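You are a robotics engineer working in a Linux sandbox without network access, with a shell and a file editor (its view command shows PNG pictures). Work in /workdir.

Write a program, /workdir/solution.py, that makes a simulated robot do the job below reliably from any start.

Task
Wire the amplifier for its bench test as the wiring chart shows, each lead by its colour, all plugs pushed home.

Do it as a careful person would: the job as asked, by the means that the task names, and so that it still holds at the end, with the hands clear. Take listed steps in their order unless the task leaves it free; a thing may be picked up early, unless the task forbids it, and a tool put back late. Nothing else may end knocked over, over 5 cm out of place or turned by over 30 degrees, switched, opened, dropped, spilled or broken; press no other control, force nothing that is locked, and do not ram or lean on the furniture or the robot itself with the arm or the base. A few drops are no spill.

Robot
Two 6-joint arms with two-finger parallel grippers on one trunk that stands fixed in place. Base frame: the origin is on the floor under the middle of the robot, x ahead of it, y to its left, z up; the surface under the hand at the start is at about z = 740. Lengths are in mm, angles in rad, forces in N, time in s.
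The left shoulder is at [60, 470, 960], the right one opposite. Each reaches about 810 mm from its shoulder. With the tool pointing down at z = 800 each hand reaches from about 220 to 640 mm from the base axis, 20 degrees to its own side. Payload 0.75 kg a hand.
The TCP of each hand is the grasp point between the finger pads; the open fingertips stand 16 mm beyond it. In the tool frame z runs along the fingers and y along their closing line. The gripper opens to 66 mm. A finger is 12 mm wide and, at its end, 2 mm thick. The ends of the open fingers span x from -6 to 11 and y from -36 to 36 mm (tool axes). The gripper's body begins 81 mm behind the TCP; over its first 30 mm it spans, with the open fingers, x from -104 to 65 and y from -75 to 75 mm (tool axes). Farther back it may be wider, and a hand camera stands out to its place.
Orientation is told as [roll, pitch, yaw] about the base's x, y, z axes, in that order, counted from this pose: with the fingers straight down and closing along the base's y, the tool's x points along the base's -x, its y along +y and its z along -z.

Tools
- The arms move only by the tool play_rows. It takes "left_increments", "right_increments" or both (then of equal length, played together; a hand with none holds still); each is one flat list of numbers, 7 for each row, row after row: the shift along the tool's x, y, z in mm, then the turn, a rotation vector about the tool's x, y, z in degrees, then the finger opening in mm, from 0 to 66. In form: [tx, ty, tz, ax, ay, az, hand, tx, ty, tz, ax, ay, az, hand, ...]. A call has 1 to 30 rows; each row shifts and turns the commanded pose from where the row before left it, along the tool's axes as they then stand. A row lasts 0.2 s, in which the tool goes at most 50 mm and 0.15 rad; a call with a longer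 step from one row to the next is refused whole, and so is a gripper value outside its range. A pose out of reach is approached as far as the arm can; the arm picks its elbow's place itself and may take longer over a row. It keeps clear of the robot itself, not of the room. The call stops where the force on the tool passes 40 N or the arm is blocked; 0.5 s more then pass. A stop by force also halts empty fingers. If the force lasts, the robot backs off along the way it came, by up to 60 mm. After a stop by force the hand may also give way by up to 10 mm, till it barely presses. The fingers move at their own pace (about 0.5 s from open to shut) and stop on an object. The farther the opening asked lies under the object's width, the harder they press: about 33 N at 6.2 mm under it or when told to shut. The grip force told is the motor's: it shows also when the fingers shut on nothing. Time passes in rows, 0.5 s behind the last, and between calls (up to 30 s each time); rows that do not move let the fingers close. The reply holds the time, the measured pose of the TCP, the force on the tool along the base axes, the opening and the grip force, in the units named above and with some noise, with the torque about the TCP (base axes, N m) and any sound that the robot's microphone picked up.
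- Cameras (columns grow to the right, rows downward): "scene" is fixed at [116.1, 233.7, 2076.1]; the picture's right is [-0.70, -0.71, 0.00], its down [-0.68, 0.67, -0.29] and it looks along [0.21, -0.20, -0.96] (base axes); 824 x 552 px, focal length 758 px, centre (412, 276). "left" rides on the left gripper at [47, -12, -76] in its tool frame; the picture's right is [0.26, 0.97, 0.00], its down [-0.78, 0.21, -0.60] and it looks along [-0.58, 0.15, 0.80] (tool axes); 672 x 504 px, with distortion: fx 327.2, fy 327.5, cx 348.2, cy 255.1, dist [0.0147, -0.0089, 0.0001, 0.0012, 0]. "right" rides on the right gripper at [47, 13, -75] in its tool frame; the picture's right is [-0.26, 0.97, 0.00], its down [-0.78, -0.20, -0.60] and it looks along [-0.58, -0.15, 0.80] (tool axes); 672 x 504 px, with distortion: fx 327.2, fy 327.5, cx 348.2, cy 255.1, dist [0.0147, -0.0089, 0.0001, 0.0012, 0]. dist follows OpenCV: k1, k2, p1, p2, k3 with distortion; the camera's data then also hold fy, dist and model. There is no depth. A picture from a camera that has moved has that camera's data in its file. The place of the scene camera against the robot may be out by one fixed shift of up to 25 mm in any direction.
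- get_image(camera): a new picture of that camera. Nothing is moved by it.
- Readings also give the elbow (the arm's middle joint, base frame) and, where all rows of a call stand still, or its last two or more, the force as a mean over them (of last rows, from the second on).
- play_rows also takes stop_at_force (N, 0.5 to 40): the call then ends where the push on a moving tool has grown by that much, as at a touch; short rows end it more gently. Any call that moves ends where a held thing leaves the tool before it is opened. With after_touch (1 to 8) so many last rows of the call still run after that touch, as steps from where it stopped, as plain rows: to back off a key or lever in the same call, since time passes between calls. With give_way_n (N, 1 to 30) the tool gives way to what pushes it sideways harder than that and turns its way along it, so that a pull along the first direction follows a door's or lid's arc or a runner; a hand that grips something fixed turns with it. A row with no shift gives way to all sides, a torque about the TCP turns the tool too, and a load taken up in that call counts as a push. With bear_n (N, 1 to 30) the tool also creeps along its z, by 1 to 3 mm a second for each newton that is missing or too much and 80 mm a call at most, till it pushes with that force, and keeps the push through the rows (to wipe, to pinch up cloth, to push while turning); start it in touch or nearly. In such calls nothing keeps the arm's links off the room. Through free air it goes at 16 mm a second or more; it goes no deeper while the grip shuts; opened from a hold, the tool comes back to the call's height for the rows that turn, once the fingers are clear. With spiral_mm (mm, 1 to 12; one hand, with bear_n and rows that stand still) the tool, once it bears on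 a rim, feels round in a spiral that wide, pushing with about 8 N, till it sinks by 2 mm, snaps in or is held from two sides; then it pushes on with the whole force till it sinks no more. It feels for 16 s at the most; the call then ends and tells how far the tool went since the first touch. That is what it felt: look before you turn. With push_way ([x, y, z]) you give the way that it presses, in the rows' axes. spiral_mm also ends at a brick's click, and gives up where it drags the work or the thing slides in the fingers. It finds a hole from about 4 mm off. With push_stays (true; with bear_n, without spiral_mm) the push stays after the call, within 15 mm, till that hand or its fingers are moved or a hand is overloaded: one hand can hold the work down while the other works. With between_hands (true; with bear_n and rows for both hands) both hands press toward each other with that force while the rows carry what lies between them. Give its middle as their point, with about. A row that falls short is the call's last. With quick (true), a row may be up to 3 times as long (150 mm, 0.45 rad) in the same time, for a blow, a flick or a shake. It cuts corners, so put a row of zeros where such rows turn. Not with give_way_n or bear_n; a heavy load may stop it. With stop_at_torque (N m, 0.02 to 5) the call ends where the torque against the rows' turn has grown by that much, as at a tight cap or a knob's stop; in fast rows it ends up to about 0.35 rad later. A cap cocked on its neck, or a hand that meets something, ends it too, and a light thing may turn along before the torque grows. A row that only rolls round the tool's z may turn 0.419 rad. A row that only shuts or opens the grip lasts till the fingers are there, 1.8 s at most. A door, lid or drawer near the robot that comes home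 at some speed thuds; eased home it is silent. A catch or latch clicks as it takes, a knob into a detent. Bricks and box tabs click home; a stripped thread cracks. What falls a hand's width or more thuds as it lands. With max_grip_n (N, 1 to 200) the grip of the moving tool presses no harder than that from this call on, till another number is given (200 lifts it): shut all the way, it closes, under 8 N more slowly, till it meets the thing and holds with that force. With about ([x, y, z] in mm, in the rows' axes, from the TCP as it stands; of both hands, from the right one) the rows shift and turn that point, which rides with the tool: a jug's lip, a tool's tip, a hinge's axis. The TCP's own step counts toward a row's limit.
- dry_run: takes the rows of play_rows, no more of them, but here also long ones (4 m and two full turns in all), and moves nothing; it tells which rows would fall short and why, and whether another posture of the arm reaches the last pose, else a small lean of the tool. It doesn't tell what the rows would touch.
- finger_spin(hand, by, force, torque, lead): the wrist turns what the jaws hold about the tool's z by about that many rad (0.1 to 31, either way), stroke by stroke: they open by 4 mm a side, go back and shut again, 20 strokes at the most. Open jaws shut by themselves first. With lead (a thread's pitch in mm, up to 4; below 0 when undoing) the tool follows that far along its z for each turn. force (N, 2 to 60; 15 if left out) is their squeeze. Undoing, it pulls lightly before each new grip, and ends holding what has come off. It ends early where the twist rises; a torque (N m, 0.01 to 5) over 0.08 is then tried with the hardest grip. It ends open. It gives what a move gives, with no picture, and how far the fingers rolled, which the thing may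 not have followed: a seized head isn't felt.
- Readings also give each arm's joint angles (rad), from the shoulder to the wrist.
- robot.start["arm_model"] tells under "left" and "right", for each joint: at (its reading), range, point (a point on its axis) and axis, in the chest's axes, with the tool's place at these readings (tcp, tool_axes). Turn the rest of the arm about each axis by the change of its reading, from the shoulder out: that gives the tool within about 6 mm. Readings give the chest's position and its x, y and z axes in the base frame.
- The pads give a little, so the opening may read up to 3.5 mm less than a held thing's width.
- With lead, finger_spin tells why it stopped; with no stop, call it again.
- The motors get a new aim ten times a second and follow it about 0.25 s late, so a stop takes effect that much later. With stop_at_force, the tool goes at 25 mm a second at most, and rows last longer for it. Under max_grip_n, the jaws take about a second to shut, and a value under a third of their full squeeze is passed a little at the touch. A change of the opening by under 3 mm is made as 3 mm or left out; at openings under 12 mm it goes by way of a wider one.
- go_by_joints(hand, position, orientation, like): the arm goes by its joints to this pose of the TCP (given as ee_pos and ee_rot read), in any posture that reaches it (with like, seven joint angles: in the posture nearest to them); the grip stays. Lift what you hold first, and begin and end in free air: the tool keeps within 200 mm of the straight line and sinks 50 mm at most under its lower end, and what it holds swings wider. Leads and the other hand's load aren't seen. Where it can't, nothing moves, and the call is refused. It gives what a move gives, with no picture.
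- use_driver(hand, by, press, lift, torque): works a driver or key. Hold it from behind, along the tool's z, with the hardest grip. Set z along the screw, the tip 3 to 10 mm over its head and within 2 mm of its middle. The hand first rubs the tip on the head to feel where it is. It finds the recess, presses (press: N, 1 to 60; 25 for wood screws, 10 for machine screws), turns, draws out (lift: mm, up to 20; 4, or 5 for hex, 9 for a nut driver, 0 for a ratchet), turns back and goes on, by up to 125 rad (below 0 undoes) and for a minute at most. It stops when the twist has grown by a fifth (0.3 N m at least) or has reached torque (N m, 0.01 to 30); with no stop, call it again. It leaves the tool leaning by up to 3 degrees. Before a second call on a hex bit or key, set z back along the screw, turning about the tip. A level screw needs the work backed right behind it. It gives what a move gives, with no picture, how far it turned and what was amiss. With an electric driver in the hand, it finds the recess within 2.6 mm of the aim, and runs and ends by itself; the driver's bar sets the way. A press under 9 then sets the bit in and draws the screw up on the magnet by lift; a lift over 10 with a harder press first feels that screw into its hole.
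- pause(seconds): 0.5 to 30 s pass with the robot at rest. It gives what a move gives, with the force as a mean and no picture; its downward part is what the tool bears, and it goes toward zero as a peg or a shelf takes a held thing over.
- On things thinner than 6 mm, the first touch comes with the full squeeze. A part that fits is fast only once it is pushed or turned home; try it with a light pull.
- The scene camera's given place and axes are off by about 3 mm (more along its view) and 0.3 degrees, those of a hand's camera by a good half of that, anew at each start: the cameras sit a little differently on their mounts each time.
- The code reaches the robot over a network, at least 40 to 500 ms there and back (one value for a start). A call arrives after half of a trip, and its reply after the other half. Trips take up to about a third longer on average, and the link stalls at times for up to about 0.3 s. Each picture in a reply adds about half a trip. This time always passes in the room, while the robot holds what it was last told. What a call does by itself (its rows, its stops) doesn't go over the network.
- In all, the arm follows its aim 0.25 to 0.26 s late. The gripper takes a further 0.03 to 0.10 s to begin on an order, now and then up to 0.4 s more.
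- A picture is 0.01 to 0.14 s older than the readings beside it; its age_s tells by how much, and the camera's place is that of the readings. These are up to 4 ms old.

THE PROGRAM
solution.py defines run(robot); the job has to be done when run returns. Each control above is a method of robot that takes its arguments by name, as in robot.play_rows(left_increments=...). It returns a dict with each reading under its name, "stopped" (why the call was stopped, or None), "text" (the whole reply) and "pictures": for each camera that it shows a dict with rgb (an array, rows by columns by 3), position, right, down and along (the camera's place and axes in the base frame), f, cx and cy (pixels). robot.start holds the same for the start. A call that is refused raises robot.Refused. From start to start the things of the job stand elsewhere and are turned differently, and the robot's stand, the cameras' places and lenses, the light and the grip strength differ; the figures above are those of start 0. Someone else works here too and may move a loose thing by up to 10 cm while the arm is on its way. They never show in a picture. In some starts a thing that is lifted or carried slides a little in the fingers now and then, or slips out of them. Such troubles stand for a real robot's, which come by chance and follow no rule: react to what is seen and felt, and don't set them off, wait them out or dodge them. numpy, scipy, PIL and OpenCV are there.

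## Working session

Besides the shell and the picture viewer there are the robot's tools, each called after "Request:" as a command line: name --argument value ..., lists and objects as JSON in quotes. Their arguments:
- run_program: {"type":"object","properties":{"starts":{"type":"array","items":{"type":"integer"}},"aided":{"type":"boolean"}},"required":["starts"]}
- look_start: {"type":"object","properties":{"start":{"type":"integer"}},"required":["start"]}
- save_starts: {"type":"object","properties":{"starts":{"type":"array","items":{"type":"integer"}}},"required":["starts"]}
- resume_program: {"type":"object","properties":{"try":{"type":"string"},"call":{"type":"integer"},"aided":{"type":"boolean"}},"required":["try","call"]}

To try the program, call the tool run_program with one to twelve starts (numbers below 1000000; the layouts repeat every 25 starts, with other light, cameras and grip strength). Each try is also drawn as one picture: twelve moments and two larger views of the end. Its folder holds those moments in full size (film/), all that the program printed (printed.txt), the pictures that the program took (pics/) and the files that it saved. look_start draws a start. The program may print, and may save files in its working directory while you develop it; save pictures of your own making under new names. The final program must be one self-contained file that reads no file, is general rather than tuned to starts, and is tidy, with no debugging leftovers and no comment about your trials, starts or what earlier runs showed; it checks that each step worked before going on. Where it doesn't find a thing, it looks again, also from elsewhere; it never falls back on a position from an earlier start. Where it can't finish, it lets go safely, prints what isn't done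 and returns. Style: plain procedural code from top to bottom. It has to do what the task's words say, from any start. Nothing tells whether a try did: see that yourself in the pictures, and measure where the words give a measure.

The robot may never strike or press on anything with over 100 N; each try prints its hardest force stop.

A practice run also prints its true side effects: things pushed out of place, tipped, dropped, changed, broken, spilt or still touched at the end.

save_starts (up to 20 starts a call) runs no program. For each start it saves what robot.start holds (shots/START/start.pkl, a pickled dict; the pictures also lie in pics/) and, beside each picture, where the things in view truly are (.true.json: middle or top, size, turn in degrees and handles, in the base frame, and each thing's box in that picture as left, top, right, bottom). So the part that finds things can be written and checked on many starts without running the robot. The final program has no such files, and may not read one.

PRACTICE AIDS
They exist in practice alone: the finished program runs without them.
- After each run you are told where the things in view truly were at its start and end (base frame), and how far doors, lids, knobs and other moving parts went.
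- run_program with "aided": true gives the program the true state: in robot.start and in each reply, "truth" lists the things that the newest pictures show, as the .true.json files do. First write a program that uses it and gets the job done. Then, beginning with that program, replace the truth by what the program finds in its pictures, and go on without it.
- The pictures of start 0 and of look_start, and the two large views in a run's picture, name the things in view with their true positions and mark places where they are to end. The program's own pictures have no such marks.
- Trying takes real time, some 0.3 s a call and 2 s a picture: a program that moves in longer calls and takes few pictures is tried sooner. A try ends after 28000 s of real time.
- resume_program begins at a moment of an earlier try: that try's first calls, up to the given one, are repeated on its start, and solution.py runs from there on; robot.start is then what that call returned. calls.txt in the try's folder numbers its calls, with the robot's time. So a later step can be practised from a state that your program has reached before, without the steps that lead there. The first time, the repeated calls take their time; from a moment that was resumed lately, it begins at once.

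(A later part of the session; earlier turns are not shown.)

```bash
cd /workdir; cat src/c_plug.py
```

```text
# ---------------------------------------------------------------- plugs

def plug_parts(colour):
    """Body, boot, first stretch of cord and pin, each as the points of a convex part."""
    half, squareness, pin, radius = PLUGS[colour]
    angles = np.linspace(0, 2 * np.pi, 32, endpoint=False)
    circle = np.c_[np.cos(angles), np.sin(angles)]
    square = circle / (abs(circle) ** squareness).sum(1, keepdims=True) ** (1 / squareness)

    def part(section, *rings):
        return np.vstack([np.c_[np.full(len(section), x), r * section] for x, r in rings])

    return [part(square, (0, half - 0.5), (-0.5, half), (0.5 - BODY, half), (-BODY, half - 0.5)),
            part(circle, (-BODY, 4.15), (-BODY - BOOT, 2.72)),
            part(circle, (-BODY - BOOT, 2.3), (-BODY - BOOT - 8, 2.6)),
            part(circle, (0, radius), (pin - radius, radius), (pin, 0.4 * radius))]


def plug_shape(T, colour):
    return [place(T, part) for part in plug_parts(colour)]


def middle(T):
    return place(T, [-BODY / 2, 0, 0])


def apart(T, other):
    """How unlike two poses of a plug are: the distance of their middles, and more if they point differently."""
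    return np.linalg.norm(middle(T) - middle(other)) + 100 * (1 - T[:3, 0] @ other[:3, 0])


def tint(view, colour):
    """How strongly each pixel shows the colour, and whether it does."""
    if colour not in view:
        r, g, b = np.moveaxis(view["balanced"], -1, 0)
        top, bottom = view["balanced"].max(2), view["balanced"].min(2)
        if colour == "black":
            size = int(30 * view["arm"]["lens"][0] / (view["camera"][2, 3] - TABLE))
            ground = cv2.morphologyEx(cv2.blur(view["grey"], (3, 3)), cv2.MORPH_CLOSE, np.ones((size, size)))
            dark = view["grey"] < np.clip(0.64 * ground, 0.42 * view["light"], 0.75 * view["light"])
            view[colour] = -view["grey"], dark & (top - bottom < 12 + 0.2 * top)
        else:
            strength = {"red": r - np.maximum(g, b), "green": g - np.maximum(r, b),
                        "blue": b - np.maximum(r, g), "yellow": np.minimum(r, g) - b}[colour]
            view[colour] = np.maximum(strength, 0), strength > 8 + 0.18 * top
    return view[colour]


def things_in(view, colours):
    return np.any([tint(view, colour)[1] for colour in colours], 0)


def pixels_per_mm(view, T):
    return view["arm"]["lens"][0] / np.linalg.norm(middle(T) - view["camera"][:3, 3])


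def outline(view, T, colour):
    """Points of the plug on its outline in the picture, and the outline's normals."""
    parts = plug_parts(colour)
    pixels = [project(view, place(T, part)).astype(np.float32) for part in parts]
    hulls = [cv2.convexHull(p, returnPoints=False)[:, 0] for p in pixels]
    points, normals = [], []
    for i in (0, 1):
        loop = np.r_[hulls[i], hulls[i][0]]
        sides = np.diff(pixels[i][loop], axis=0)
        lengths = np.linalg.norm(sides, axis=1) + 1e-6
        run = np.r_[0, np.cumsum(lengths)]
        stations = np.arange(0, run[-1], max(1.5, run[-1] / 160))
        spots = np.transpose([np.interp(stations, run, c) for c in np.c_[parts[i][loop], pixels[i][loop]].T])
        others = [pixels[j][hulls[j]] for j in range(4) if j != i]
        free = [all(cv2.pointPolygonTest(o, tuple(s[3:]), True) < -1 for o in others) for s in spots]
        points.append(spots[free, :3])
        normals.append((sides[:, ::-1] * [1, -1] / lengths[:, None])[np.searchsorted(run, stations, "right") - 1][free])
    return np.vstack(points), np.vstack(normals)


def find_edges(image, pixels, normals, reach):
    """Where along each normal the image falls most steeply, and by how much."""
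    steps = np.arange(-reach - 2.5, reach + 2.6, 0.25)
    profiles = sample(image, pixels[:, None] + normals[:, None] * steps[:, None], np.nan)
    kernel = -np.arange(-10, 11) * np.exp(-(np.arange(-10, 11) / 3.6) ** 2 / 2)
    falls = cv2.filter2D(np.nan_to_num(profiles), -1, kernel[None] / kernel[:10].sum())[:, 10:-10]
    steps = steps[10:-10]
    best = np.argmax(falls * (1 - 0.3 * (steps / reach) ** 2), 1).clip(2, len(steps) - 3)
    around = [falls[np.arange(len(best)), best + k] for k in (-2, 0, 2)]
    found = (around[1] >= np.maximum(around[0], around[2])) & np.isfinite(profiles).all(1)
    return steps[best] + 0.5 * peak(*around), np.maximum(around[1], 0) * found


def fit_plug(view, colour, expected, doubt, reach):
    """Fit a plug's pose to its outline, starting within reach (mm) of where it is expected.

    The doubts are in mm and degrees, along and about the plug's axes, at its middle.
    Gives the pose, and the share of the outline that agrees with it.
    """
    strength, coloured = tint(view, colour)
    covered = things_in(view, set(WIRING) - {colour, "black"})
    doubt = np.r_[doubt[:3], np.radians(doubt[3:])]

    def posed(x):
        return expected @ shift(-BODY / 2, 0, 0) @ twist(x * doubt) @ shift(BODY / 2, 0, 0)

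    x = np.zeros(6)
    for span in np.maximum(reach * pixels_per_mm(view, expected) * np.array([1, 0.7, 0.45, 0.25, 0.1, 0, 0]), 2.0):
        points, normals = outline(view, posed(x), colour)
        pixels = project(view, place(posed(x), points))
        offsets, falls = find_edges(strength, pixels, normals, span)
        edges = pixels + normals * offsets[:, None]
        clear = sample(view["blind"], edges + normals, 1.0) + sample(covered, pixels - 2 * normals) < 0.5
        usable = clear & (sample(coloured, edges - 2 * normals) > 0.3) & (falls > 0)
        if usable.sum() < 15:
            return expected, 0.0
        weights = np.clip(falls / np.percentile(falls[usable], 60), 0, 1) ** 2 * usable
        for _ in range(3):
            off, *nudged = [((project(view, place(posed(x + d), points)) - edges) * normals).sum(1)
                            for d in np.vstack([np.zeros(6), np.eye(6) / 100])]
            slopes = (np.array(nudged) - off).T * 100
            trust = weights / (1 + (off / (span / 3)) ** 2) / (span / 3) ** 2
            x -= np.linalg.solve(slopes.T * trust @ slopes + np.eye(6), slopes.T * trust @ off + x)
    return posed(x), ((abs(off) < 1) & (weights > 0.08)).sum() / max(clear.sum(), 0.6 * len(clear))


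def table_level(job):
    return job["rig"][2] - SOCKET_HEIGHT


def top_view(job, view, level):
    """The pixels at which a picture shows each square mm of the table, and which of these it does show."""
    x, y = np.mgrid[MAP_CORNER[0]:MAP_CORNER[0] + MAP_SIZE[0], MAP_CORNER[1]:MAP_CORNER[1] + MAP_SIZE[1]]
    ground = np.stack([x, y, np.full(x.shape, level)], -1)
    pixels = project(view, ground)
    distance = np.linalg.norm(ground - view["camera"][:3, 3], axis=-1)
    hidden = view["blind"].copy()
    for socket in job["plugged"]:
        hidden |= grow(silhouette(view, plug_shape(socket_frame(job, socket), COLOURS[socket])), 4)
    seen = (sample(hidden, pixels, 1.0) < 0.5) & (place(inverse(rig_frame(job["rig"])), ground)[..., 0] < -3)
    return pixels, seen & (distance < min(480, 2.4 * (view["camera"][2, 3] - level)))


def on_map(table_map, points):
    cells = np.clip(np.reshape(points, (-1, 3))[:, :2] - MAP_CORNER, 0, np.subtract(MAP_SIZE, 1)).astype(int)
    return table_map[cells[:, 0], cells[:, 1]]


def depth_within(mask):
    """How far each pixel of a mask lies from its edge."""
    return cv2.distanceTransform(mask.astype(np.uint8), cv2.DIST_L2, 5)


def socket_frame(job, socket):
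    return rig_frame(job["rig"]) @ shift(0, SOCKETS[socket][0], 0)


def guess_plug(view, colour, cover, spot):
    """The pose near a spot whose shadow from the camera best fits a square piece of the colour map."""
    eye, size, best = view["camera"][:3, 3], 44, (0.0, None)
    parts = plug_parts(colour)[:3]
    parts.append(parts[2] * [-1.2, 1, 1] - [BODY + 6, 0, 0])  # where the cord would be, end for end
    for yaw in np.radians(np.arange(0, 360, 10)):
        T = shift(*spot) @ turn(2, yaw) @ shift(BODY / 2, 0, 0)
        shadows = []
        for part in (place(T, part) for part in parts):
            flat = eye + (part - eye) * ((spot[2] - eye[2]) / (part[:, 2:] - eye[2]))
            corners = cv2.convexHull((((flat - spot)[:, 1::-1] + size) * 8).astype(np.int32))
            shadows.append(cv2.fillConvexPoly(np.zeros((2 * size + 1,) * 2, np.uint8), corners, 1, 8, 3) > 0)
        body, boot, cord, ahead = shadows
        rim = grow(body | boot, 3) & ~grow(cord, 3) & ~body & ~boot
        weighted = (0.75, body), (0.25, (boot | cord) & ~body), (-1, rim), (-0.15, ahead & ~body)
        pattern = sum(weight * mask / max(mask.sum(), 1) for weight, mask in weighted)
        scores = cv2.matchTemplate(cover, pattern.astype(np.float32), cv2.TM_CCORR)
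        where = np.array(np.unravel_index(scores.argmax(), scores.shape)) - len(scores) // 2
        if scores.max() > best[0]:
            best = scores.max(), shift(*where, 0) @ T
    return best


def cord_share(view, colour, T):
    """How surely a picture shows the cord behind a plug: from 0 to 1, and a half where it is hidden."""
    pixels = project(view, place(T, np.mgrid[-BODY - 22:-BODY - 11, -2:3, 0:1].T[0]))
    return np.where(sample(view["blind"], pixels, 1.0) > 0.5, 0.5, sample(tint(view, colour)[1], pixels)).max(0).mean()


def fit_lying_plug(view, colour, guess):
    """Fit a plug on the table, with its cord at the right end; if it fits poorly, try it rolled too."""
    doubt = (5, 5, 2.5, 8, 2.5, 12)
    T, agreement = fit_plug(view, colour, guess, doubt, 3.0)
    for roll in (0, -0.5, 0.5):
        if agreement < 0.9:
            other, likeness = fit_plug(view, colour, T @ turn(0, roll), (3, 3, 2.5, 15, 4, 5), 2.5)
            T, agreement = (other, likeness) if likeness > agreement + 0.16 * abs(roll) else (T, agreement)
    turned = T @ shift(-BODY, 0, 0) @ turn(2, np.pi)
    if cord_share(view, colour, turned) > cord_share(view, colour, T) + 0.35:
        return fit_plug(view, colour, turned, doubt, 3.0)
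    return T, agreement


def find_plugs(job, view, colour):
    """The loose plugs of a colour that a picture shows, the clearest first.

    Less is asked of the shape where a patch is so thick that two plugs may lie side by side.
    """
    level = table_level(job) + PLUGS[colour][0]
    pixels, seen = top_view(job, view, level)
    own = sample(tint(view, colour)[1], pixels)
    crossed = ~grow(~grow(own > 0.5, 4), 4) & (sample(things_in(view, set(WIRING) - {colour}), pixels) > 0.3)
    cover = np.where(seen, np.maximum(own, 0.7 * crossed), 0.4).astype(np.float32)
    thickness = depth_within(cover > 0.5)
    _, patches = cv2.connectedComponents(np.uint8(thickness > 4.5))
    thickness[np.bincount(patches.ravel())[patches] > 1300] = 0
    slack, found = np.clip((cv2.dilate(thickness, np.ones((15, 15))) - 9) / 20, 0, 0.15), []
    for _ in range(20):
        row, column = np.unravel_index(thickness.argmax(), thickness.shape)
        if not thickness[row, column]:
            break
        cv2.circle(thickness, (int(column), int(row)), 13, 0, -1)
        spot = np.array([MAP_CORNER[0] + row, MAP_CORNER[1] + column, level])
        piece = np.pad(cover, 60, constant_values=0.4)[row:row + 121, column:column + 121]
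        score, T = guess_plug(view, colour, piece, spot)
        score += slack[row, column]
        if score < 0.5:
            continue
        T, agreement = fit_lying_plug(view, colour, T)
        job.setdefault("dbg", []).append((colour, T, score, agreement))  # DEV
        if agreement + slack[row, column] / 2 > max(0.6, 1.22 - score) and abs(middle(T)[2] - level) < 12:
            found.append((agreement + score, T))
            taken = sample(silhouette(view, plug_shape(T, colour)[:2]), pixels) > 0.5
            cover[taken], thickness[taken] = 0.2, 0
    plugs = []
    for _, T in sorted(found, key=lambda entry: -entry[0]):
        if all(np.linalg.norm(middle(T) - middle(other)) > 10 for other in plugs):
            plugs.append(T)
    return plugs


def sighting(view, T, colour):
    """A plug in a picture, and what shows round it: 1 for other things, 0 for the table, nan if hidden.

    Dark patches that keep close to a plug or a coloured cord are taken for shadows.
    """
    mm = round(pixels_per_mm(view, T))
    own = grow(silhouette(view, plug_shape(T, colour)), mm)
    coloured, dark = (~grow(own | view["blind"] | ~things_in(view, colours), mm)
                      for colours in (set(WIRING) - {"black"}, ["black"]))
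    _, patches = cv2.connectedComponents(np.uint8(dark))
    things = coloured | np.isin(patches, patches[dark & ~grow(coloured | own, 7 * mm)])
    around = np.where(own | view["blind"], np.nan, grow(things, 2 * mm))
    return {"view": view, "pose": T, "around": around.astype(np.float32)}


def is_crossed(seen, colour, along):
    """Whether something reaches over a plug ahead of the grip."""
    half = PLUGS[colour][0]
    top = shift(*seen["pose"][:3, 3] + [0, 0, half]) @ turn(2, heading(seen["pose"]))
    flanks = place(top, [(x, y, 0) for x in range(-along, 12) for y in (-half - 3, half + 3)])
    return (sample(seen["around"], project(seen["view"], flanks)) > 0.5).sum() > 2


def plug_in_socket(job, view, socket):
    """How far out of its socket a picture shows a plug of the right colour to be; None if it shows none."""
    colour, home = COLOURS[socket], socket_frame(job, socket)
    starts = [home @ shift(-out, 0, 0) @ turn(0, roll)
              for out in np.arange(0, PLUGS[colour][2], 6) for roll in (-0.3, 0.3)]
    fits = [fit_plug(view, colour, T, (3, 0.7, 0.7, 15, 2, 2), 3.0) for T in starts]
    T, agreement = max(fits, key=lambda fit: fit[1])
    x, y, z = place(inverse(home), T[:3, 3])
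    LOG[-1].setdefault("fits", []).append((colour, T)); say("   in socket", socket, np.array([x, y, z]), "agree %.2f" % agreement)  # DEV
    return -x if agreement > 0.4 and np.hypot(y, z) < 4 else None
```

```bash
cd /workdir; cat src/d_move.py src/e_plan.py
```

```text
# ---------------------------------------------------------------- moving

def take_reply(job, arm, reply):
    """Note a reply's readings and sounds. A stop leaves both arms aiming at where they are."""
    listen(job, reply)
    for side, each in job["arms"].items():
        tool = read_tool(reply, side)
        each.update(q=posture(each, tool), gap=reply[side + "_finger_gap"], force=reply[side + "_contact_force"])
        if reply["stopped"]:
            each.update(aim=tool, adrift=True)
    job["calls"] = job.get("calls", 0) + 1; job["reply"] = reply  # DEV
    say(f"     c{job['calls']} {arm['side'][0]} t={reply['clock']:.0f}", true_tool(arm)[:3, 3], "q", np.round(arm["q"] * 100).astype(int), "lag", np.round((posture(arm, arm["aim"]) - arm["q"]) * 1e3).astype(int), "F", reply[arm["side"] + "_contact_force"], "gap", arm["gap"], reply.get("heard") or "", reply["stopped"] or "")  # DEV
    if reply["stopped"]:
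        raise Setback(reply["stopped"])


def play(job, arm, aims):
    """Lead the commanded pose through these poses."""
    rows = []
    for aim in aims:
        start, move = arm["aim"], untwist(inverse(arm["aim"]) @ aim)
        count = int(max(np.linalg.norm(move[:3]) / 48, np.linalg.norm(move[3:]) / 0.145)) + 1
        for k in range(1, count + 1):
            step = untwist(inverse(arm["aim"]) @ start @ twist(move * k / count))
            rows.append([*step[:3], *np.degrees(step[3:]), arm["opening"]])
            arm["aim"] = arm["aim"] @ twist(step)
    for first in range(0, len(rows), 30):
        increments = {arm["side"] + "_increments": np.ravel(rows[first:first + 30]).tolist()}
        take_reply(job, arm, job["robot"].play_rows(**increments))


def drive(job, arm, postures, push=None):
    """Take the arm through these readings, and push with a force if one is given.

    Each joint's aim leads by what friction and weight hold it back, which is learnt on the way.
    """
    load = 0 if push is None else levers(arm, arm["q"]) @ push / STIFFNESS
    start, last, aims = true_tool(arm), arm["q"], []
    for q in postures:
        ahead = (q - last) * arm["way"]
        arm["way"] = np.where(ahead < -DEAD_BAND, -arm["way"], arm["way"])
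        moving = (ahead > 0) | (ahead < -DEAD_BAND)
        last = np.where(moving, q, last)
        aims.append(forward(arm, q + arm["sag"] + arm["way"] * arm["friction"] + load))
    arm["parked"] = False
    play(job, arm, aims + aims[-1:])
    if push is None:
        arm["lag doubt"] += np.linalg.norm(true_tool(arm)[:3, 3] - start[:3, 3]) / 40
        arm["lag doubt"] = max(arm["lag doubt"] / (1 + arm["lag doubt"]), 0.3)
        miss = np.clip(postures[-1] - arm["q"], -0.012, 0.012) * moving * LAG_GAINS * arm["lag doubt"]
        arm["sag"] = arm["sag"] + miss * SAG_SHARE
        arm["friction"] = np.maximum(arm["friction"] + miss * (1 - SAG_SHARE) * arm["way"], 0)
    say("        miss", np.round((postures[-1] - arm["q"]) * 1e3, 1), (arm["way"] * (1 + moving)).astype(int), "sag", arm["sag"] * 1e3, "fr", arm["friction"] * 1e3)  # DEV


def set_fingers(job, arm, opening):
    arm["opening"] = float(opening)
    play(job, arm, [arm["aim"]] * 3)


def pin_down_aim(job, arm):
    """Command the present pose outright, so that the commanded pose is known again."""
    if arm["adrift"]:
        arm["aim"] = forward(arm, arm["q"] + arm["sag"])
        angles = Rotation.from_matrix((arm["aim"] @ lean(0))[:3, :3]).as_euler("xyz")
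        take_reply(job, arm, job["robot"].go_by_joints(
            hand=arm["side"], position=arm["aim"][:3, 3].tolist(), orientation=angles.tolist()))
        arm["adrift"] = False


def straight(arm, start, goal, step):
    """The readings along the straight way between two tool poses."""
    move = untwist(inverse(start) @ goal)
    count = int(max(np.linalg.norm(move[:3]), 300 * np.linalg.norm(move[3:])) / step) + 1
    return np.array([readings_for(arm, start @ twist(move * k / count)) for k in range(1, count + 1)])


def swing(arm, start, goal, step):
    """The readings between two tool poses as all joints turn evenly."""
    ends = readings_for(arm, start), readings_for(arm, goal)
    count = int((abs(ends[1] - ends[0]) * [650, 650, 450, 300, 300, 300]).max() / step) + 1
    return np.linspace(*ends, count + 1)[1:]


def glide(job, arm, *goals, step=19.0):
    stations = [true_tool(arm), *goals]
    drive(job, arm, np.vstack([straight(arm, *leg, step) for leg in zip(stations, stations[1:])]))


def hand_points(opening):
    """Points along the edges of the hand's parts, in the tool's frame."""
    blocks = [np.array(list(itertools.product(*zip(*block)))) for block in HAND_BLOCKS]
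    parts = np.array(finger_parts(opening) + blocks)
    ends = np.array([(a, a | bit) for a in range(8) for bit in (1, 2, 4) if not a & bit])
    return np.linspace(parts[:, ends[:, 0]], parts[:, ends[:, 1]], 7).reshape(-1, 3)


def clearance(job, points):
    """How far the nearest of these points is from the boxes, the chart and the plugs in the sockets."""
    blocks = [((0, y - half, -60), (200, y + half, top)) for y, half, top, _ in BOXES]
    blocks += [((-11, -400, -60), (200, 380, 8 - SOCKET_HEIGHT)), ((120, -400, -60), (300, 380, 280))]
    blocks += [((-50, SOCKETS[name][0] - 8, -8), (0, SOCKETS[name][0] + 8, 8)) for name in job["plugged"]]
    local = place(inverse(rig_frame(job["rig"])), points)
    return min(np.maximum(np.subtract(low, local), local - high).max(1).min() for low, high in blocks)


def is_free(job, arm, path):
    """Whether the hand and its load stay well clear along a path, the more so away from its ends."""
    if (path < JOINT_LOW - 0.1).any() or (path > JOINT_HIGH + 0.1).any():
        return False
    if abs(np.diff(path, axis=0, prepend=[arm["q"]])).max() > 0.3:
        return False
    points = hand_points(max(arm["gap"], arm["opening"]))
    if arm["held"]:
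        points = np.vstack([points, *plug_shape(arm["held"]["pose"], arm["held"]["colour"])])
    tools = true_tool(arm, np.vstack([arm["q"], path]))
    room = np.array([min(clearance(job, p), p[:, 2].min() - table_level(job) - 15)
                     for p in (place(T, points) for T in tools)])
    wanted = [room[end] - 2 + 0.15 * np.linalg.norm(tools[:, :3, 3] - tools[end, :3, 3], axis=1) for end in (0, -1)]
    return (room > np.minimum(np.minimum(*wanted), 25)).all()


def travel(job, arm, goal):
    """Bring the tool to a pose through free air, with the other arm out of the way."""
    for other in job["arms"].values():
        if other is not arm:
            park(job, other)
    follow_free_way(job, arm, goal)


def follow_free_way(job, arm, goal):
    pin_down_aim(job, arm)
    start = true_tool(arm)
    rise = [shift(-25, 0, np.clip(TABLE + 130 - T[2, 3], 0, 60)) @ T for T in (start, goal)]
    between = (start[1, 3] + goal[1, 3]) / 2
    hub = shift(330, between, TABLE + 170) @ turn(2, -0.7 * arm["outward"]) @ lean(20)
    for vias in ([], rise[1:], rise[:1], rise, [hub], [rise[0], hub, rise[1]]):
        stations = [start, *vias, goal]
        for way in (straight, swing):
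            path = np.vstack([way(arm, *leg, 28 if arm["held"] else 38) for leg in zip(stations, stations[1:])])
            if is_free(job, arm, path):
                say("   way", len(vias), way.__name__, len(path))  # DEV
                return drive(job, arm, path)
    raise Setback("there is no free way")


def park(job, arm):
    if not arm["parked"]:
        x, y, z = PARKED
        follow_free_way(job, arm, viewpoint(x, y * arm["outward"], z, -20 * arm["outward"], 10))
        arm["parked"] = True


def viewpoint(x, y, z, yaw, tilt):
    return shift(x, y, z) @ turn(2, np.radians(yaw)) @ lean(tilt)
# ---------------------------------------------------------------- choosing grips

def new_grip(colour, tilt, along, roll=0, flip=0, height=1.0):
    """A grip: degrees of tilt and roll against the plug, mm behind its front, mm of air under the fingers."""
    opening = 2 * PLUGS[colour][0] + (11 if roll == 0 else 8)
    return {"tilt": tilt, "along": along, "roll": roll, "flip": flip, "height": height, "opening": opening}


def grip_pose(T, colour, grip):
    """The tool's pose for a grip on a lying plug."""
    spot = place(T, [-grip["along"], 0, 0])
    pitch = np.degrees(np.arcsin(T[2, 0])) * (-1) ** grip["flip"]
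    tool = shift(*spot) @ turn(2, heading(T) + grip["flip"] * np.pi) @ lean(grip["tilt"] + pitch, grip["roll"])
    tool = tool @ shift(-(FINGER[0][1] + FINGER[0][2]) / 2, 0, -FINGER[0][0])
    tips = [(x, y, FINGER[0][0]) for x in FINGER[0][1:3] for y in np.array([-1, 1]) * (grip["opening"] / 2 + 2)]
    floor = spot[2] - PLUGS[colour][0] + grip["height"]
    return tool @ shift(0, 0, (floor - place(tool, tips)[:, 2].min()) / tool[2, 2])


def strain(job, arm, T, opening):
    """How awkward it is to come to a tool pose along the fingers; endless where that can't be done."""
    q = np.array([readings_for(arm, T), readings_for(arm, T @ shift(0, 0, -HOVER))])
    margins = np.minimum(q - JOINT_LOW, JOINT_HIGH - q).min(0)
    if margins.min() < 0:
        return np.inf
    room = clearance(job, place(T, hand_points(opening)))
    return np.inf if room < 2 else np.exp(-margins / 0.2).sum() + 3 * np.exp(-room / 4)


def crowding(job, plug, colour, grip):
    """How much lies where the fingers come down and close, going by all sightings of the plug."""
    sides = np.linspace(PLUGS[colour][0] + 1.5, grip["opening"] / 2 + 3, 4)
    room = list(itertools.product(np.linspace(-2, 9, 4), np.r_[sides, -sides], (15, 11, 7, 3)))
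    hits = []
    for seen in plug:
        points, eye = place(grip_pose(seen["pose"], colour, grip), room), seen["view"]["camera"][:3, 3]
        behind = eye + (points - eye) * (table_level(job) - eye[2]) / (points[:, 2:] - eye[2])
        on_table = place(inverse(rig_frame(job["rig"])), behind)[:, 0] < -3
        hits.append(np.where(on_table, sample(seen["around"], project(seen["view"], points), np.nan), np.nan))
    share = np.mean((np.nansum(hits, 0) / np.maximum(np.isfinite(hits).sum(0), 1)) ** 2)
    return 6 * (1 - np.exp(-share / 0.15))


def mistrust(job, T, grip):
    """The cost of trying again where grips have failed, the more so with a grip like theirs."""
    cost, scales = 0, {"tilt": 25, "along": 6, "roll": 15, "flip": 1, "height": 3}
    for spot, failed in job["failed grips"]:
        if np.linalg.norm(middle(T) - spot) < 20:
            cost += 1 + 2.5 * np.exp(-sum(((grip[key] - failed[key]) / size) ** 2 for key, size in scales.items()))
    return cost


def best_roll(job, arm, held, socket):
    """The strain of putting a held plug into a socket, and the roll about the pin at which it is least."""
    home = socket_frame(job, socket)
    return min((strain(job, arm, home @ turn(0, roll) @ inverse(held), 24) + 1.3 * roll ** 2, roll)
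               for roll in np.radians(np.arange(-40, 41, 10)))


def push_costs(job, socket, alongs):
    """The arms, tilts and places along the plug with which a socket can be plugged, the easiest first."""
    colour, pushes = COLOURS[socket], []
    for arm, tilt, along in itertools.product(job["arms"].values(), (15, 20, 25, 30, 35), alongs):
        held = inverse(grip_pose(np.eye(4), colour, new_grip(colour, tilt, along)))
        cost = best_roll(job, arm, held, socket)[0] + ((tilt - 22) / 30) ** 2 + ((along - 16.5) / 8) ** 2
        if cost < np.inf:
            pushes.append((cost, arm, tilt, along))
    return sorted(pushes, key=lambda push: push[0])


def plan_direct(job, plug, colour, pushes):
    """The best grip that takes a plug from where it lies into its socket."""
    T, best = plug[-1]["pose"], {"cost": np.inf}
    for (cost, arm, tilt, along), roll in itertools.product(pushes, (0, -10, 10)):
        grip = new_grip(colour, tilt, along, roll)
        cost += (roll / 12) ** 2 + mistrust(job, T, grip)
        if cost < best["cost"]:
            cost += strain(job, arm, grip_pose(T, colour, grip), grip["opening"])
        if cost < best["cost"]:
            cost += crowding(job, plug, colour, grip)
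        if cost < best["cost"]:
            best = {"cost": cost, "arm": arm, "plug": plug, "grip": grip, "spot": None}
    return best


def relay_picks(job, plug, colour):
    """The best grips that merely lift a plug."""
    T, options, picks = plug[-1]["pose"], [], []
    for tilt, along, roll, flip, height in itertools.product(
            range(-10, 41, 10), (16, 8, 25), (0, -12, 12, -22, 22, -32, 32), (0, 1), (1.0, 4.5)):
        grip = new_grip(colour, tilt, along, roll, flip, height)
        cost = (tilt / 60) ** 2 + ((along - 16) / 14) ** 2 + (roll / 25) ** 2 + 0.3 * flip + (height > 1)
        options.append((cost + mistrust(job, T, grip), grip))
    for cost, grip in sorted(options, key=lambda option: option[0]):
        if len(picks) >= 10 and cost > picks[9][0]:
            break
        for arm in job["arms"].values():
            total = cost + strain(job, arm, grip_pose(T, colour, grip), grip["opening"])
            if total < np.inf:
                picks.append((total + crowding(job, plug, colour, grip), arm, grip))
        picks.sort(key=lambda pick: pick[0])
    return picks[:10]


def clutter(job, T):
    """How crowded a spot on the table is for laying down a plug."""
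    room = on_map(job["room"], place(T, [(x, 0, 0) for x in range(-48, 33, 8)]))
    near_rig = np.exp(place(inverse(rig_frame(job["rig"])), middle(T))[0] / 15 + 6)
    return 3 * np.exp(-room[2:7].min() / 8) + np.exp(-room.min() / 5) + near_rig


def relay_spots(job, T, colour):
    """Places to lay a plug down, the best first: cost, pose, and the pose if its cord turns it half back."""
    ends = [socket_frame(job, socket)[:3, 3] for socket in WIRING[colour] if socket in job["plugged"]]
    centred, spots = shift(*-middle(T)[:2], 0) @ T, []
    for x, y, angle in itertools.product(range(270, 451, 30), range(-390, 241, 30), range(-120, 121, 30)):
        laid, sprung = (shift(x, y, 0) @ turn(2, np.radians(part)) @ centred for part in (angle, angle / 2))
        distance = np.linalg.norm(middle(laid) - middle(T))
        if 25 < distance < 300 and all(np.linalg.norm(middle(laid) - end) < CORD_REACH for end in ends):
            spots.append((distance / 200 + (angle / 70) ** 2 + clutter(job, laid), laid, sprung))
    return sorted(spots, key=lambda spot: spot[0])


def plan_relay(job, plug, colour, pushes):
    """The best way to lay a plug down elsewhere, so that it can be gripped for its socket."""
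    def regrip_cost(T):
        grips = [(cost, arm, new_grip(colour, tilt, along)) for cost, arm, tilt, along in pushes if along == 16]
        return min((cost + strain(job, arm, grip_pose(T, colour, grip), grip["opening"])
                    for cost, arm, grip in grips), default=np.inf)

    picks, best = relay_picks(job, plug, colour), {"cost": np.inf}
    for cost, laid, sprung in relay_spots(job, plug[-1]["pose"], colour)[:300]:
        if not picks or not pushes or cost + picks[0][0] + pushes[0][0] > best["cost"]:
            break
        cost += regrip_cost(laid)
        if cost + picks[0][0] < best["cost"]:
            cost += np.clip(regrip_cost(sprung) - AWKWARD + 1, 0, 1.5)
        for pick_cost, arm, grip in picks:
            if cost + pick_cost < best["cost"]:
                total = cost + pick_cost + strain(job, arm, grip_pose(laid, colour, grip), grip["opening"])
                if total < best["cost"]:
                    best = {"cost": total, "arm": arm, "plug": plug, "grip": grip, "spot": laid}
    return best


def choose_plan(job, plugs, socket, pushes):
    """Which of these plugs to take and how; with a spot, it is only to be laid down there."""
    colour = COLOURS[socket]
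    plan = min((plan_direct(job, plug, colour, pushes) for plug in plugs), key=lambda plan: plan["cost"])
    say("== direct", colour, socket, "%.2f" % plan["cost"], "arm" in plan and (plan["arm"]["side"], plan["grip"], "crowd %.2f" % crowding(job, plan["plug"], colour, plan["grip"])))  # DEV
    if plan["cost"] > AWKWARD + job["relays"].count(socket):
        relay = min((plan_relay(job, plug, colour, pushes) for plug in plugs), key=lambda plan: plan["cost"])
        say("== relay %.2f" % relay["cost"], "arm" in relay and (relay["arm"]["side"], relay["grip"], np.r_[middle(relay["spot"]), np.degrees(heading(relay["spot"]))], "crowd %.2f" % crowding(job, relay["plug"], colour, relay["grip"])))  # DEV
        plan = relay if relay["cost"] < plan["cost"] + AWKWARD else plan
    if plan["cost"] == np.inf:
        raise Setback(f"the {colour} plug can't be reached")
    return plan


def lead_order(job):
    """The colours in an order in which finished leads hang over the fewest loose plugs."""
    def covered(first, later):
        low, high = sorted(SOCKETS[socket][0] for socket in WIRING[first])
        x, y, _ = place(inverse(rig_frame(job["rig"])), np.reshape(job["last seen"][later], (-1, 3))).T
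        return np.sum(np.exp(-np.maximum(low - y, y - high).clip(0) / 40) / (1 + np.exp(-(x + 200) / 30)))

    return min(itertools.permutations(WIRING),
               key=lambda order: sum(covered(*pair) for pair in itertools.combinations(order, 2)))
```

```bash
cd /workdir; cat src/f_steps.py
```

```text
# ---------------------------------------------------------------- looking round

def survey(job):
    """Find the rig, and calibrate both arms on its lettering."""
    for side, spots in PANEL_VIEWS.items():
        arm = job["arms"][side]
        arm["opening"] = OPEN
        for spot in spots:
            job["tag"] = "survey"  # DEV
            travel(job, arm, viewpoint(*spot))
            view, count = look(job, arm), len(job["sightings"][side])
            note_fingertips(view)
            if not (count and register(job, view, (12, 8, 4) if count < 3 else (6, 4))):
                register(job, view, (12, 8, 4), from_title=True)
    if min(len(seen) for seen in job["sightings"].values()) < 3:
        raise Setback("the boxes weren't found")


def look_from(job, arm, pose):
    """A picture from a pose of the open hand, placed by the landmarks that it shows."""
    arm["opening"] = OPEN
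    travel(job, arm, pose)
    view = look(job, arm)
    note_fingertips(view)
    register(job, view, (4,))
    return view


def scan(job, side, spot, colours):
    """Look at a part of the table: note what is clear, and give sightings of the loose plugs of these colours."""
    job["tag"] = "scan"  # DEV
    view = look_from(job, job["arms"][side], viewpoint(*spot))
    pixels, seen = top_view(job, view, table_level(job) + 3)
    job["clear"][seen] = sample(things_in(view, WIRING), pixels)[seen] < 0.5
    job["room"], job["scopes"][side, spot] = depth_within(job["clear"]), depth_within(seen)
    sightings = []
    for colour in colours:
        poses = find_plugs(job, view, colour)
        sightings += [sighting(view, T, colour) for T in poses]
        if len(poses) >= len(job["last seen"][colour]):
            job["last seen"][colour] = [middle(T) for T in poses]
        say("   found", colour, [np.r_[middle(T), np.degrees(heading(T))] for T in poses]); LOG[-1].setdefault("fits", []).extend((colour, T) for T in poses)  # DEV
    return sightings


def locate(job, colour):
    """The loose plugs of a colour, each a list of sightings; sought first where they were last seen."""
    def promise(view):
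        scope = job["scopes"].get(view, np.full(MAP_SIZE, 20))
        return on_map(scope, job["last seen"][colour]).clip(0, 70).sum()

    plugs, loose = [], len(set(WIRING[colour]) - job["plugged"])
    for count, view in enumerate(sorted(TABLE_VIEWS, key=promise, reverse=True)):
        for seen in scan(job, *view, [colour]):
            known = [plug for plug in plugs if apart(plug[-1]["pose"], seen["pose"]) < 11]
            if known:
                known[0].append(seen)
            else:
                plugs.append([seen])
        if len(plugs) >= (loose if count < 2 else 1):
            job["last seen"][colour] = [middle(plug[-1]["pose"]) for plug in plugs]
            return plugs
    raise Setback(f"no loose {colour} plug is in sight")


# ---------------------------------------------------------------- taking and laying down

def unrolled(held):
    """A plug's pose in the tool's frame, turned about its pin to stand square with the pads."""
    return held @ turn(0, np.arctan2(held[1, 2], held[1, 1]))


def seat(held):
    """A plug's pose in the tool's frame once the pads have centred and straightened it."""
    x, _, z = middle(held)
    square = shift(x, 0, z) @ turn(1, np.arctan2(-held[2, 0], held[0, 0])) @ shift(BODY / 2, 0, 0)
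    return square @ inverse(unrolled(held)) @ held


def come_down(job, arm, goal, distances):
    """Near a pose along the fingers in steps; gives how far the tool ends from the last step's place."""
    for distance in distances:
        glide(job, arm, goal @ shift(0, 0, -distance))
    off = place(inverse(goal @ shift(0, 0, -distance)), true_tool(arm)[:3, 3])
    say("   off", off)  # DEV
    return off


def take_hold(job, arm, T, colour, goal):
    """Come down the last stretch on a plug and grip it."""
    for distances in ((10, 4, 0), (0,)):
        x, y, z = come_down(job, arm, goal, distances)
        if z > -2 and abs(y) < 3 and abs(x) < 3:
            break
    if z < -3:
        raise Setback(f"something is in the fingers' way at the {colour} plug")
    set_fingers(job, arm, 0)
    if not 0.8 < arm["gap"] / (2 * PLUGS[colour][0]) < 1.16:
        raise Setback(f"the fingers didn't close on the {colour} plug alone")
    pose = seat(inverse(true_tool(arm)) @ T)
    arm["held"] = {"colour": colour, "pose": pose, "taken at": true_tool(arm), "blind": True, "socket": None}


def hover(job, plan, colour):
    """Look at a plug from over its grip; gives its sightings with the new one."""
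    arm, expected = plan["arm"], plan["plug"][-1]["pose"]
    job["tag"] = "hover " + colour  # DEV
    arm["opening"] = plan["grip"]["opening"]
    travel(job, arm, grip_pose(expected, colour, plan["grip"]) @ shift(0, 0, -HOVER))
    view = look(job, arm)
    T = min(find_plugs(job, view, colour), key=lambda T: apart(T, expected), default=None)
    if T is None or apart(T, expected) > 18:
        raise Setback(f"the {colour} plug isn't where it was")
    LOG[-1]["fit"] = (colour, T); say("   hover", untwist(inverse(expected) @ T) * [1, 1, 1, 57, 57, 57])  # DEV
    return plan["plug"] + [sighting(view, T, colour)]


def pick(job, plan, colour):
    """Come down on a plug, looking once more on the way, grip it and lift it from under other cords."""
    arm, grip, seen = plan["arm"], plan["grip"], plan["plug"][-1]
    come_down(job, arm, grip_pose(seen["pose"], colour, grip), (33, 18))
    job["tag"] = "near " + colour  # DEV
    T, agreement = fit_plug(look(job, arm), colour, seen["pose"], (3, 3, 1.5, 6, 2, 5), 3.0)
    LOG[-1]["fit"] = (colour, T); say("   near", untwist(inverse(seen["pose"]) @ T) * [1, 1, 1, 57, 57, 57], "agree %.2f" % agreement, middle(T), np.degrees(T[2, :2]))  # DEV
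    if agreement < 0.45:
        raise Setback(f"the {colour} plug isn't where it was")
    goal = grip_pose(T, colour, grip)
    take_hold(job, arm, T, colour, goal)
    back = shift(*-40 * T[:2, 0], 5) @ goal
    if is_crossed(seen, colour, grip["along"]) and strain(job, arm, back, 14) < AWKWARD:
        say("   crossed")  # DEV
        glide(job, arm, back, back @ shift(0, 0, -HOVER), step=12)
    else:
        glide(job, arm, goal @ shift(0, 0, -HOVER))


def let_go(job, arm):
    """Open the fingers a little and draw them back."""
    arm["held"] = None
    set_fingers(job, arm, min(max(arm["gap"] + 10, 22), OPEN))
    glide(job, arm, true_tool(arm) @ shift(0, 0, -HOVER))


def lay_down(job, arm, goal):
    travel(job, arm, goal @ shift(0, 0, -HOVER))
    come_down(job, arm, goal, (22, 8, 1.5))
    let_go(job, arm)


# ---------------------------------------------------------------- plugging in

def measure_held(job, arm, doubt, margin):
    """Measure the plug in the fingers, keeping its last pose unless another fits better by the margin.

    Gives the picture, with that plug masked out, and how well the plug's outline agrees.
    """
    held, view = arm["held"], look(job, arm)
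    view["blind"] = held["blind"] = view["blind"] & held["blind"]
    colour, expected = held["colour"], true_tool(arm) @ held["pose"]
    T, agreement = fit_plug(view, colour, expected, doubt, 3.0)
    first, bar = agreement, agreement + margin  # DEV
    bar = agreement + margin
    for slide, pitch in itertools.product((0, -5, 5), np.radians([0, -9, 9, -18, 18])):
        if max(agreement, bar) > 0.95:
            break
        start = expected @ shift(slide - BODY / 2, 0, 0) @ turn(1, pitch) @ shift(BODY / 2, 0, 0)
        other, likeness = fit_plug(view, colour, start, HELD_DOUBT, 3.0)
        if likeness > bar:
            T, agreement, bar = other, likeness, likeness + 0.03
    LOG[-1]["fit"] = (colour, T); say("   held", untwist(inverse(expected) @ T) * [1, 1, 1, 57, 57, 57], "agree %.2f first %.2f" % (agreement, first))  # DEV
    held["pose"] = inverse(true_tool(arm)) @ T
    view["blind"] = view["blind"] | grow(silhouette(view, plug_shape(T, colour)), 2)
    return view, agreement


def pin_tip(arm):
    """The frame of the held pin's tip, in the tool's frame."""
    return unrolled(arm["held"]["pose"]) @ shift(PLUGS[arm["held"]["colour"]][2], 0, 0)


def pin_depth(arm, target):
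    return (inverse(target) @ true_tool(arm) @ pin_tip(arm))[0, 3]


def pin_at(arm, target, depth):
    """The tool's pose with the pin's tip at that depth in the socket."""
    return target @ shift(depth, 0, 0) @ inverse(pin_tip(arm))


def step_in(job, arm, target, depth, force=None):
    """One small step along the socket's axis; errors of direction are taken out by halves."""
    askew = untwist(inverse(target) @ true_tool(arm) @ pin_tip(arm))[3:]
    q = readings_for(arm, target @ twist([depth, 0, 0, *askew / 2]) @ inverse(pin_tip(arm)))
    drive(job, arm, [q], None if force is None else force * target[:3, 0])
    say("        pin", (inverse(target) @ true_tool(arm) @ pin_tip(arm))[:3, 3], np.degrees(askew), force)  # DEV
    if arm["gap"] < 9:
        raise Setback("the plug has slipped")


def aim_at_socket(job, arm, socket):
    """Bring the pin before its socket from above the other cords; gives the socket as this hand sees it."""
    cost, roll = best_roll(job, arm, unrolled(arm["held"]["pose"]), socket)
    say("   roll", np.degrees(roll), cost)  # DEV
    if cost == np.inf:
        raise Setback("the plug lies badly in the fingers")
    target = socket_frame(job, socket) @ turn(0, roll)
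    travel(job, arm, shift(0, 0, 35) @ pin_at(arm, target, -42))
    glide(job, arm, shift(0, 0, 3) @ pin_at(arm, target, -31))
    for depth in (-22, -15):
        step_in(job, arm, target, depth)
    job["tag"] = "close " + socket  # DEV
    view, _ = measure_held(job, arm, np.full(6, 0.15), 0.15)
    y = SOCKETS[socket][0]
    likeness, found = match_patch(job, view, rig_frame(job["rig"]), (y, 0, 6, 6), 4, share=0.6)
    say("   socket", likeness, found if found is None else found - [0, y, 0]); LOG[-1]["socket"] = socket, found  # DEV
    return rig_frame(job["rig"]) @ shift(*found) @ turn(0, roll) if likeness > 0.65 else target


def has_snapped(job, arm):
    return job["sounds"][arm["held"]["heard"]:][-1:] == ["snap"]


def push_home(job, arm, socket, target):
    """Push ever harder, rocking a plug that sticks, and let go once it snaps; gives whether it did."""
    arm["held"].update(socket=socket, target=target, heard=len(job["sounds"]))
    force, lead, rocking = 2.5, 2, itertools.cycle(np.radians([2.5, -2.5, 5, -5]))
    for _ in range(30):
        depth, felt = pin_depth(arm, target), np.linalg.norm(arm["force"])
        if force > (13 if depth < 2.5 else 29) or (felt > 37.5 and lead == 0):
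            break
        if felt > 31:  # a stretched arm is stiff along itself, so that its lead loads the pin sideways
            lead = max(lead - 1, 0)
        sticks = force > 15 and depth < PLUGS[COLOURS[socket]][2] - 7
        step_in(job, arm, target @ turn(1, next(rocking) if sticks else 0.0), depth + lead, force)
        if has_snapped(job, arm):
            break
        if pin_depth(arm, target) < depth + 1.2:
            force += 3.3 if force < 17 else 1.5 if sticks else 2.5
    step_in(job, arm, target, pin_depth(arm, target) + 0.3, 2.0)
    if not has_snapped(job, arm):
        return False
    job["plugged"].add(socket)
    job["tag"] = "home " + socket; say("   HOME", socket)  # DEV
    let_go(job, arm)
    return True


def draw_back(job, arm, depth):
    """Take the pin straight out of its socket."""
    target = arm["held"]["target"]
    glide(job, arm, pin_at(arm, target, min(depth, pin_depth(arm, target))), step=5)
    arm["held"]["socket"] = None


def plug_in(job, arm, socket):
    """Put the held plug into the socket, feeling round for the hole if the pin meets the rim."""
    for _ in range(2):
        job["tag"] = "held " + socket  # DEV
        if measure_held(job, arm, HELD_DOUBT, 0.08)[1] < 0.4:
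            raise Setback(f"the {COLOURS[socket]} plug isn't seen in the fingers")
        hole = aim_at_socket(job, arm, socket)
        for y, z in PROBES:
            target = hole @ shift(0, y, z)
            for depth in (-10.5, -7, -4, -1.5):
                if depth > pin_depth(arm, target) + 1:
                    step_in(job, arm, target, depth)
            if push_home(job, arm, socket, target):
                return
            say("   FAILED", socket)  # DEV
            entered = pin_depth(arm, target) > 4
            draw_back(job, arm, -9)
            if entered:
                break
        glide(job, arm, pin_at(arm, hole, -30), shift(0, 0, 45) @ pin_at(arm, hole, -110))
    raise Setback(f"the {COLOURS[socket]} plug doesn't go into {socket}")


def push_again(job, socket, out):
    """Grip a plug that stands out of its socket by so much, and push it home."""
    colour, pushes = COLOURS[socket], push_costs(job, socket, (16,))
    if not pushes:
        raise Setback(f"{socket} can't be reached")
    _, arm, tilt, along = pushes[0]
    grip = new_grip(colour, tilt, along)
    held = inverse(grip_pose(np.eye(4), colour, grip))
    target = socket_frame(job, socket) @ turn(0, best_roll(job, arm, held, socket)[1])
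    goal = target @ shift(-out, 0, 0) @ inverse(held)
    arm["opening"] = grip["opening"]
    travel(job, arm, goal @ shift(0, 0, -HOVER))
    come_down(job, arm, goal, (33, 18))
    take_hold(job, arm, goal @ held, colour, goal)
    arm["held"]["taken at"] = None
    if not push_home(job, arm, socket, target):
        raise Setback(f"the {colour} plug doesn't go home in {socket}")


# ---------------------------------------------------------------- the job

def wire(job, socket):
    """Put a loose plug of the right colour into the socket, or lay it where it can be taken for that."""
    colour, pushes = COLOURS[socket], push_costs(job, socket, (16, 12, 20, 24))
    plan = choose_plan(job, locate(job, colour), socket, pushes)
    for last in (False, False, True):
        job["failed grips"].append((middle(plan["plug"][-1]["pose"]), plan["grip"]))
        plug = hover(job, plan, colour)
        worse = crowding(job, plug, colour, plan["grip"]) - crowding(job, plan["plug"], colour, plan["grip"])
        say("   crowding %.2f more %.2f" % (crowding(job, plug, colour, plan["grip"]), worse))  # DEV
        plan["plug"] = plug
        if worse < 0.5 or last:
            break
        job["failed grips"].pop()
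        plan = choose_plan(job, [plug], socket, pushes)
    job["handled"] += 1
    pick(job, plan, colour)
    job["last seen"][colour] = [spot for spot in job["last seen"][colour]
                                if np.linalg.norm(spot - middle(plug[-1]["pose"])) > 12]
    if plan["spot"] is None:
        plug_in(job, plan["arm"], socket)
    else:
        lay_down(job, plan["arm"], grip_pose(plan["spot"], colour, plan["grip"]))
        job["last seen"][colour].append(middle(plan["spot"]))
        job["relays"].append(socket)
    job["failed grips"].pop()


def inspect(job, socket):
    """See whether a socket's plug is home, and on that occasion its neighbours'; push one that stands out."""
    looks = 0
    for pose in [socket_frame(job, socket) @ viewpoint(*spot) for spot in SOCKET_VIEWS]:
        arm = min(job["arms"].values(), key=lambda each: strain(job, each, pose, OPEN) + each["parked"] / 2)
        if strain(job, arm, pose, OPEN) > 2:
            continue
        job["tag"] = "inspect " + socket  # DEV
        view, looks = look_from(job, arm, pose), looks + 1
        near = [name for name in job["unsure"] if abs(SOCKETS[name][0] - SOCKETS[socket][0]) < 110]
        outs = {name: plug_in_socket(job, view, name) for name in near}
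        for name, out in outs.items():
            if out is not None and out < 2.5:
                job["unsure"].remove(name)
                job["plugged"].add(name)
        if socket not in job["unsure"]:
            return
        if outs[socket] is not None and looks > 1:
            job["plugged"].discard(socket)
            job["handled"] += 1
            return push_again(job, socket, outs[socket])
    job["plugged"].discard(socket)
    job["unsure"].remove(socket)


def recover(job, arm):
    """After a setback: lay down a plug that isn't home, and draw back a hand that is near something."""
    held = arm["held"]
    if held and held["socket"]:
        job["unsure"].add(held["socket"])
        if has_snapped(job, arm) or held["taken at"] is None or arm["gap"] < 9:
            return let_go(job, arm)
        draw_back(job, arm, -30)
    if held and arm["gap"] > 1.5:
        lay_down(job, arm, shift(0, 0, 2) @ held["taken at"])
    elif held or true_tool(arm)[2, 3] < TABLE + 70:
        let_go(job, arm)


def attempt(job, step, *arguments):
    """Do a step; if it doesn't work out, say why and free the hands. Gives whether it worked."""
    try:
        step(job, *arguments)
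        return True
    except (Setback, job["robot"].Refused) as setback:
        print(setback)
        say("!! setback", setback)  # DEV
    for arm in job["arms"].values():
        for remedy in (recover, recover, let_go):
            try:
                remedy(job, arm)
                break
            except (Setback, job["robot"].Refused) as setback:
                print(setback)
                say("!! setback in recovery", setback)  # DEV
    return False


def wire_all(job):
    """Plug all sockets, then look them over and mend what is amiss, till a round finds nothing to do."""
    for side, spot in TABLE_VIEWS[3::-1]:
        attempt(job, scan, side, spot, WIRING)
    sockets = [socket for colour in lead_order(job) for socket in WIRING[colour]]
    say("== order", sockets)  # DEV
    for count in range(ROUNDS):
        job["handled"], job["unsure"] = 0, set(sockets) if count else set()
        for socket in list(SOCKETS) if count else sockets:
            for _ in range(TRIES):
                if socket in job["unsure"]:
                    attempt(job, inspect, socket)
                elif socket in sockets and socket not in job["plugged"]:
                    attempt(job, wire, socket)
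        if count and not job["handled"]:
            break


def run(robot):
    drawing, marks = draw_panel()
    job = {"robot": robot, "arms": {side: new_arm(robot.start, side) for side in ("left", "right")},
           "rig": RIG_GUESS.copy(), "drawing": drawing, "marks": marks, "sightings": {"left": [], "right": []},
           "clear": np.zeros(MAP_SIZE, bool), "scopes": {}, "last seen": {colour: [] for colour in WIRING},
           "failed grips": [], "relays": [], "plugged": set(), "unsure": set(), "sounds": []}
    try:  # DEV
        work(job)  # DEV
    finally:  # DEV
        pickle.dump(dict(log=[dict(e, rgb=None) for e in LOG], job={k: v for k, v in job.items() if k not in ("robot", "drawing", "reply", "dbg", "scopes")}), open("log.pkl", "wb"))  # DEV
def work(job):  # DEV
    if attempt(job, survey) or attempt(job, survey):
        wire_all(job)
    for arm in job["arms"].values():
        attempt(job, park, arm)
    missing = [f"{colour} in {socket}" for socket, colour in COLOURS.items() if socket not in job["plugged"]]
    print("Not done: " + ", ".join(missing) if missing else "All ten plugs are home.")
```

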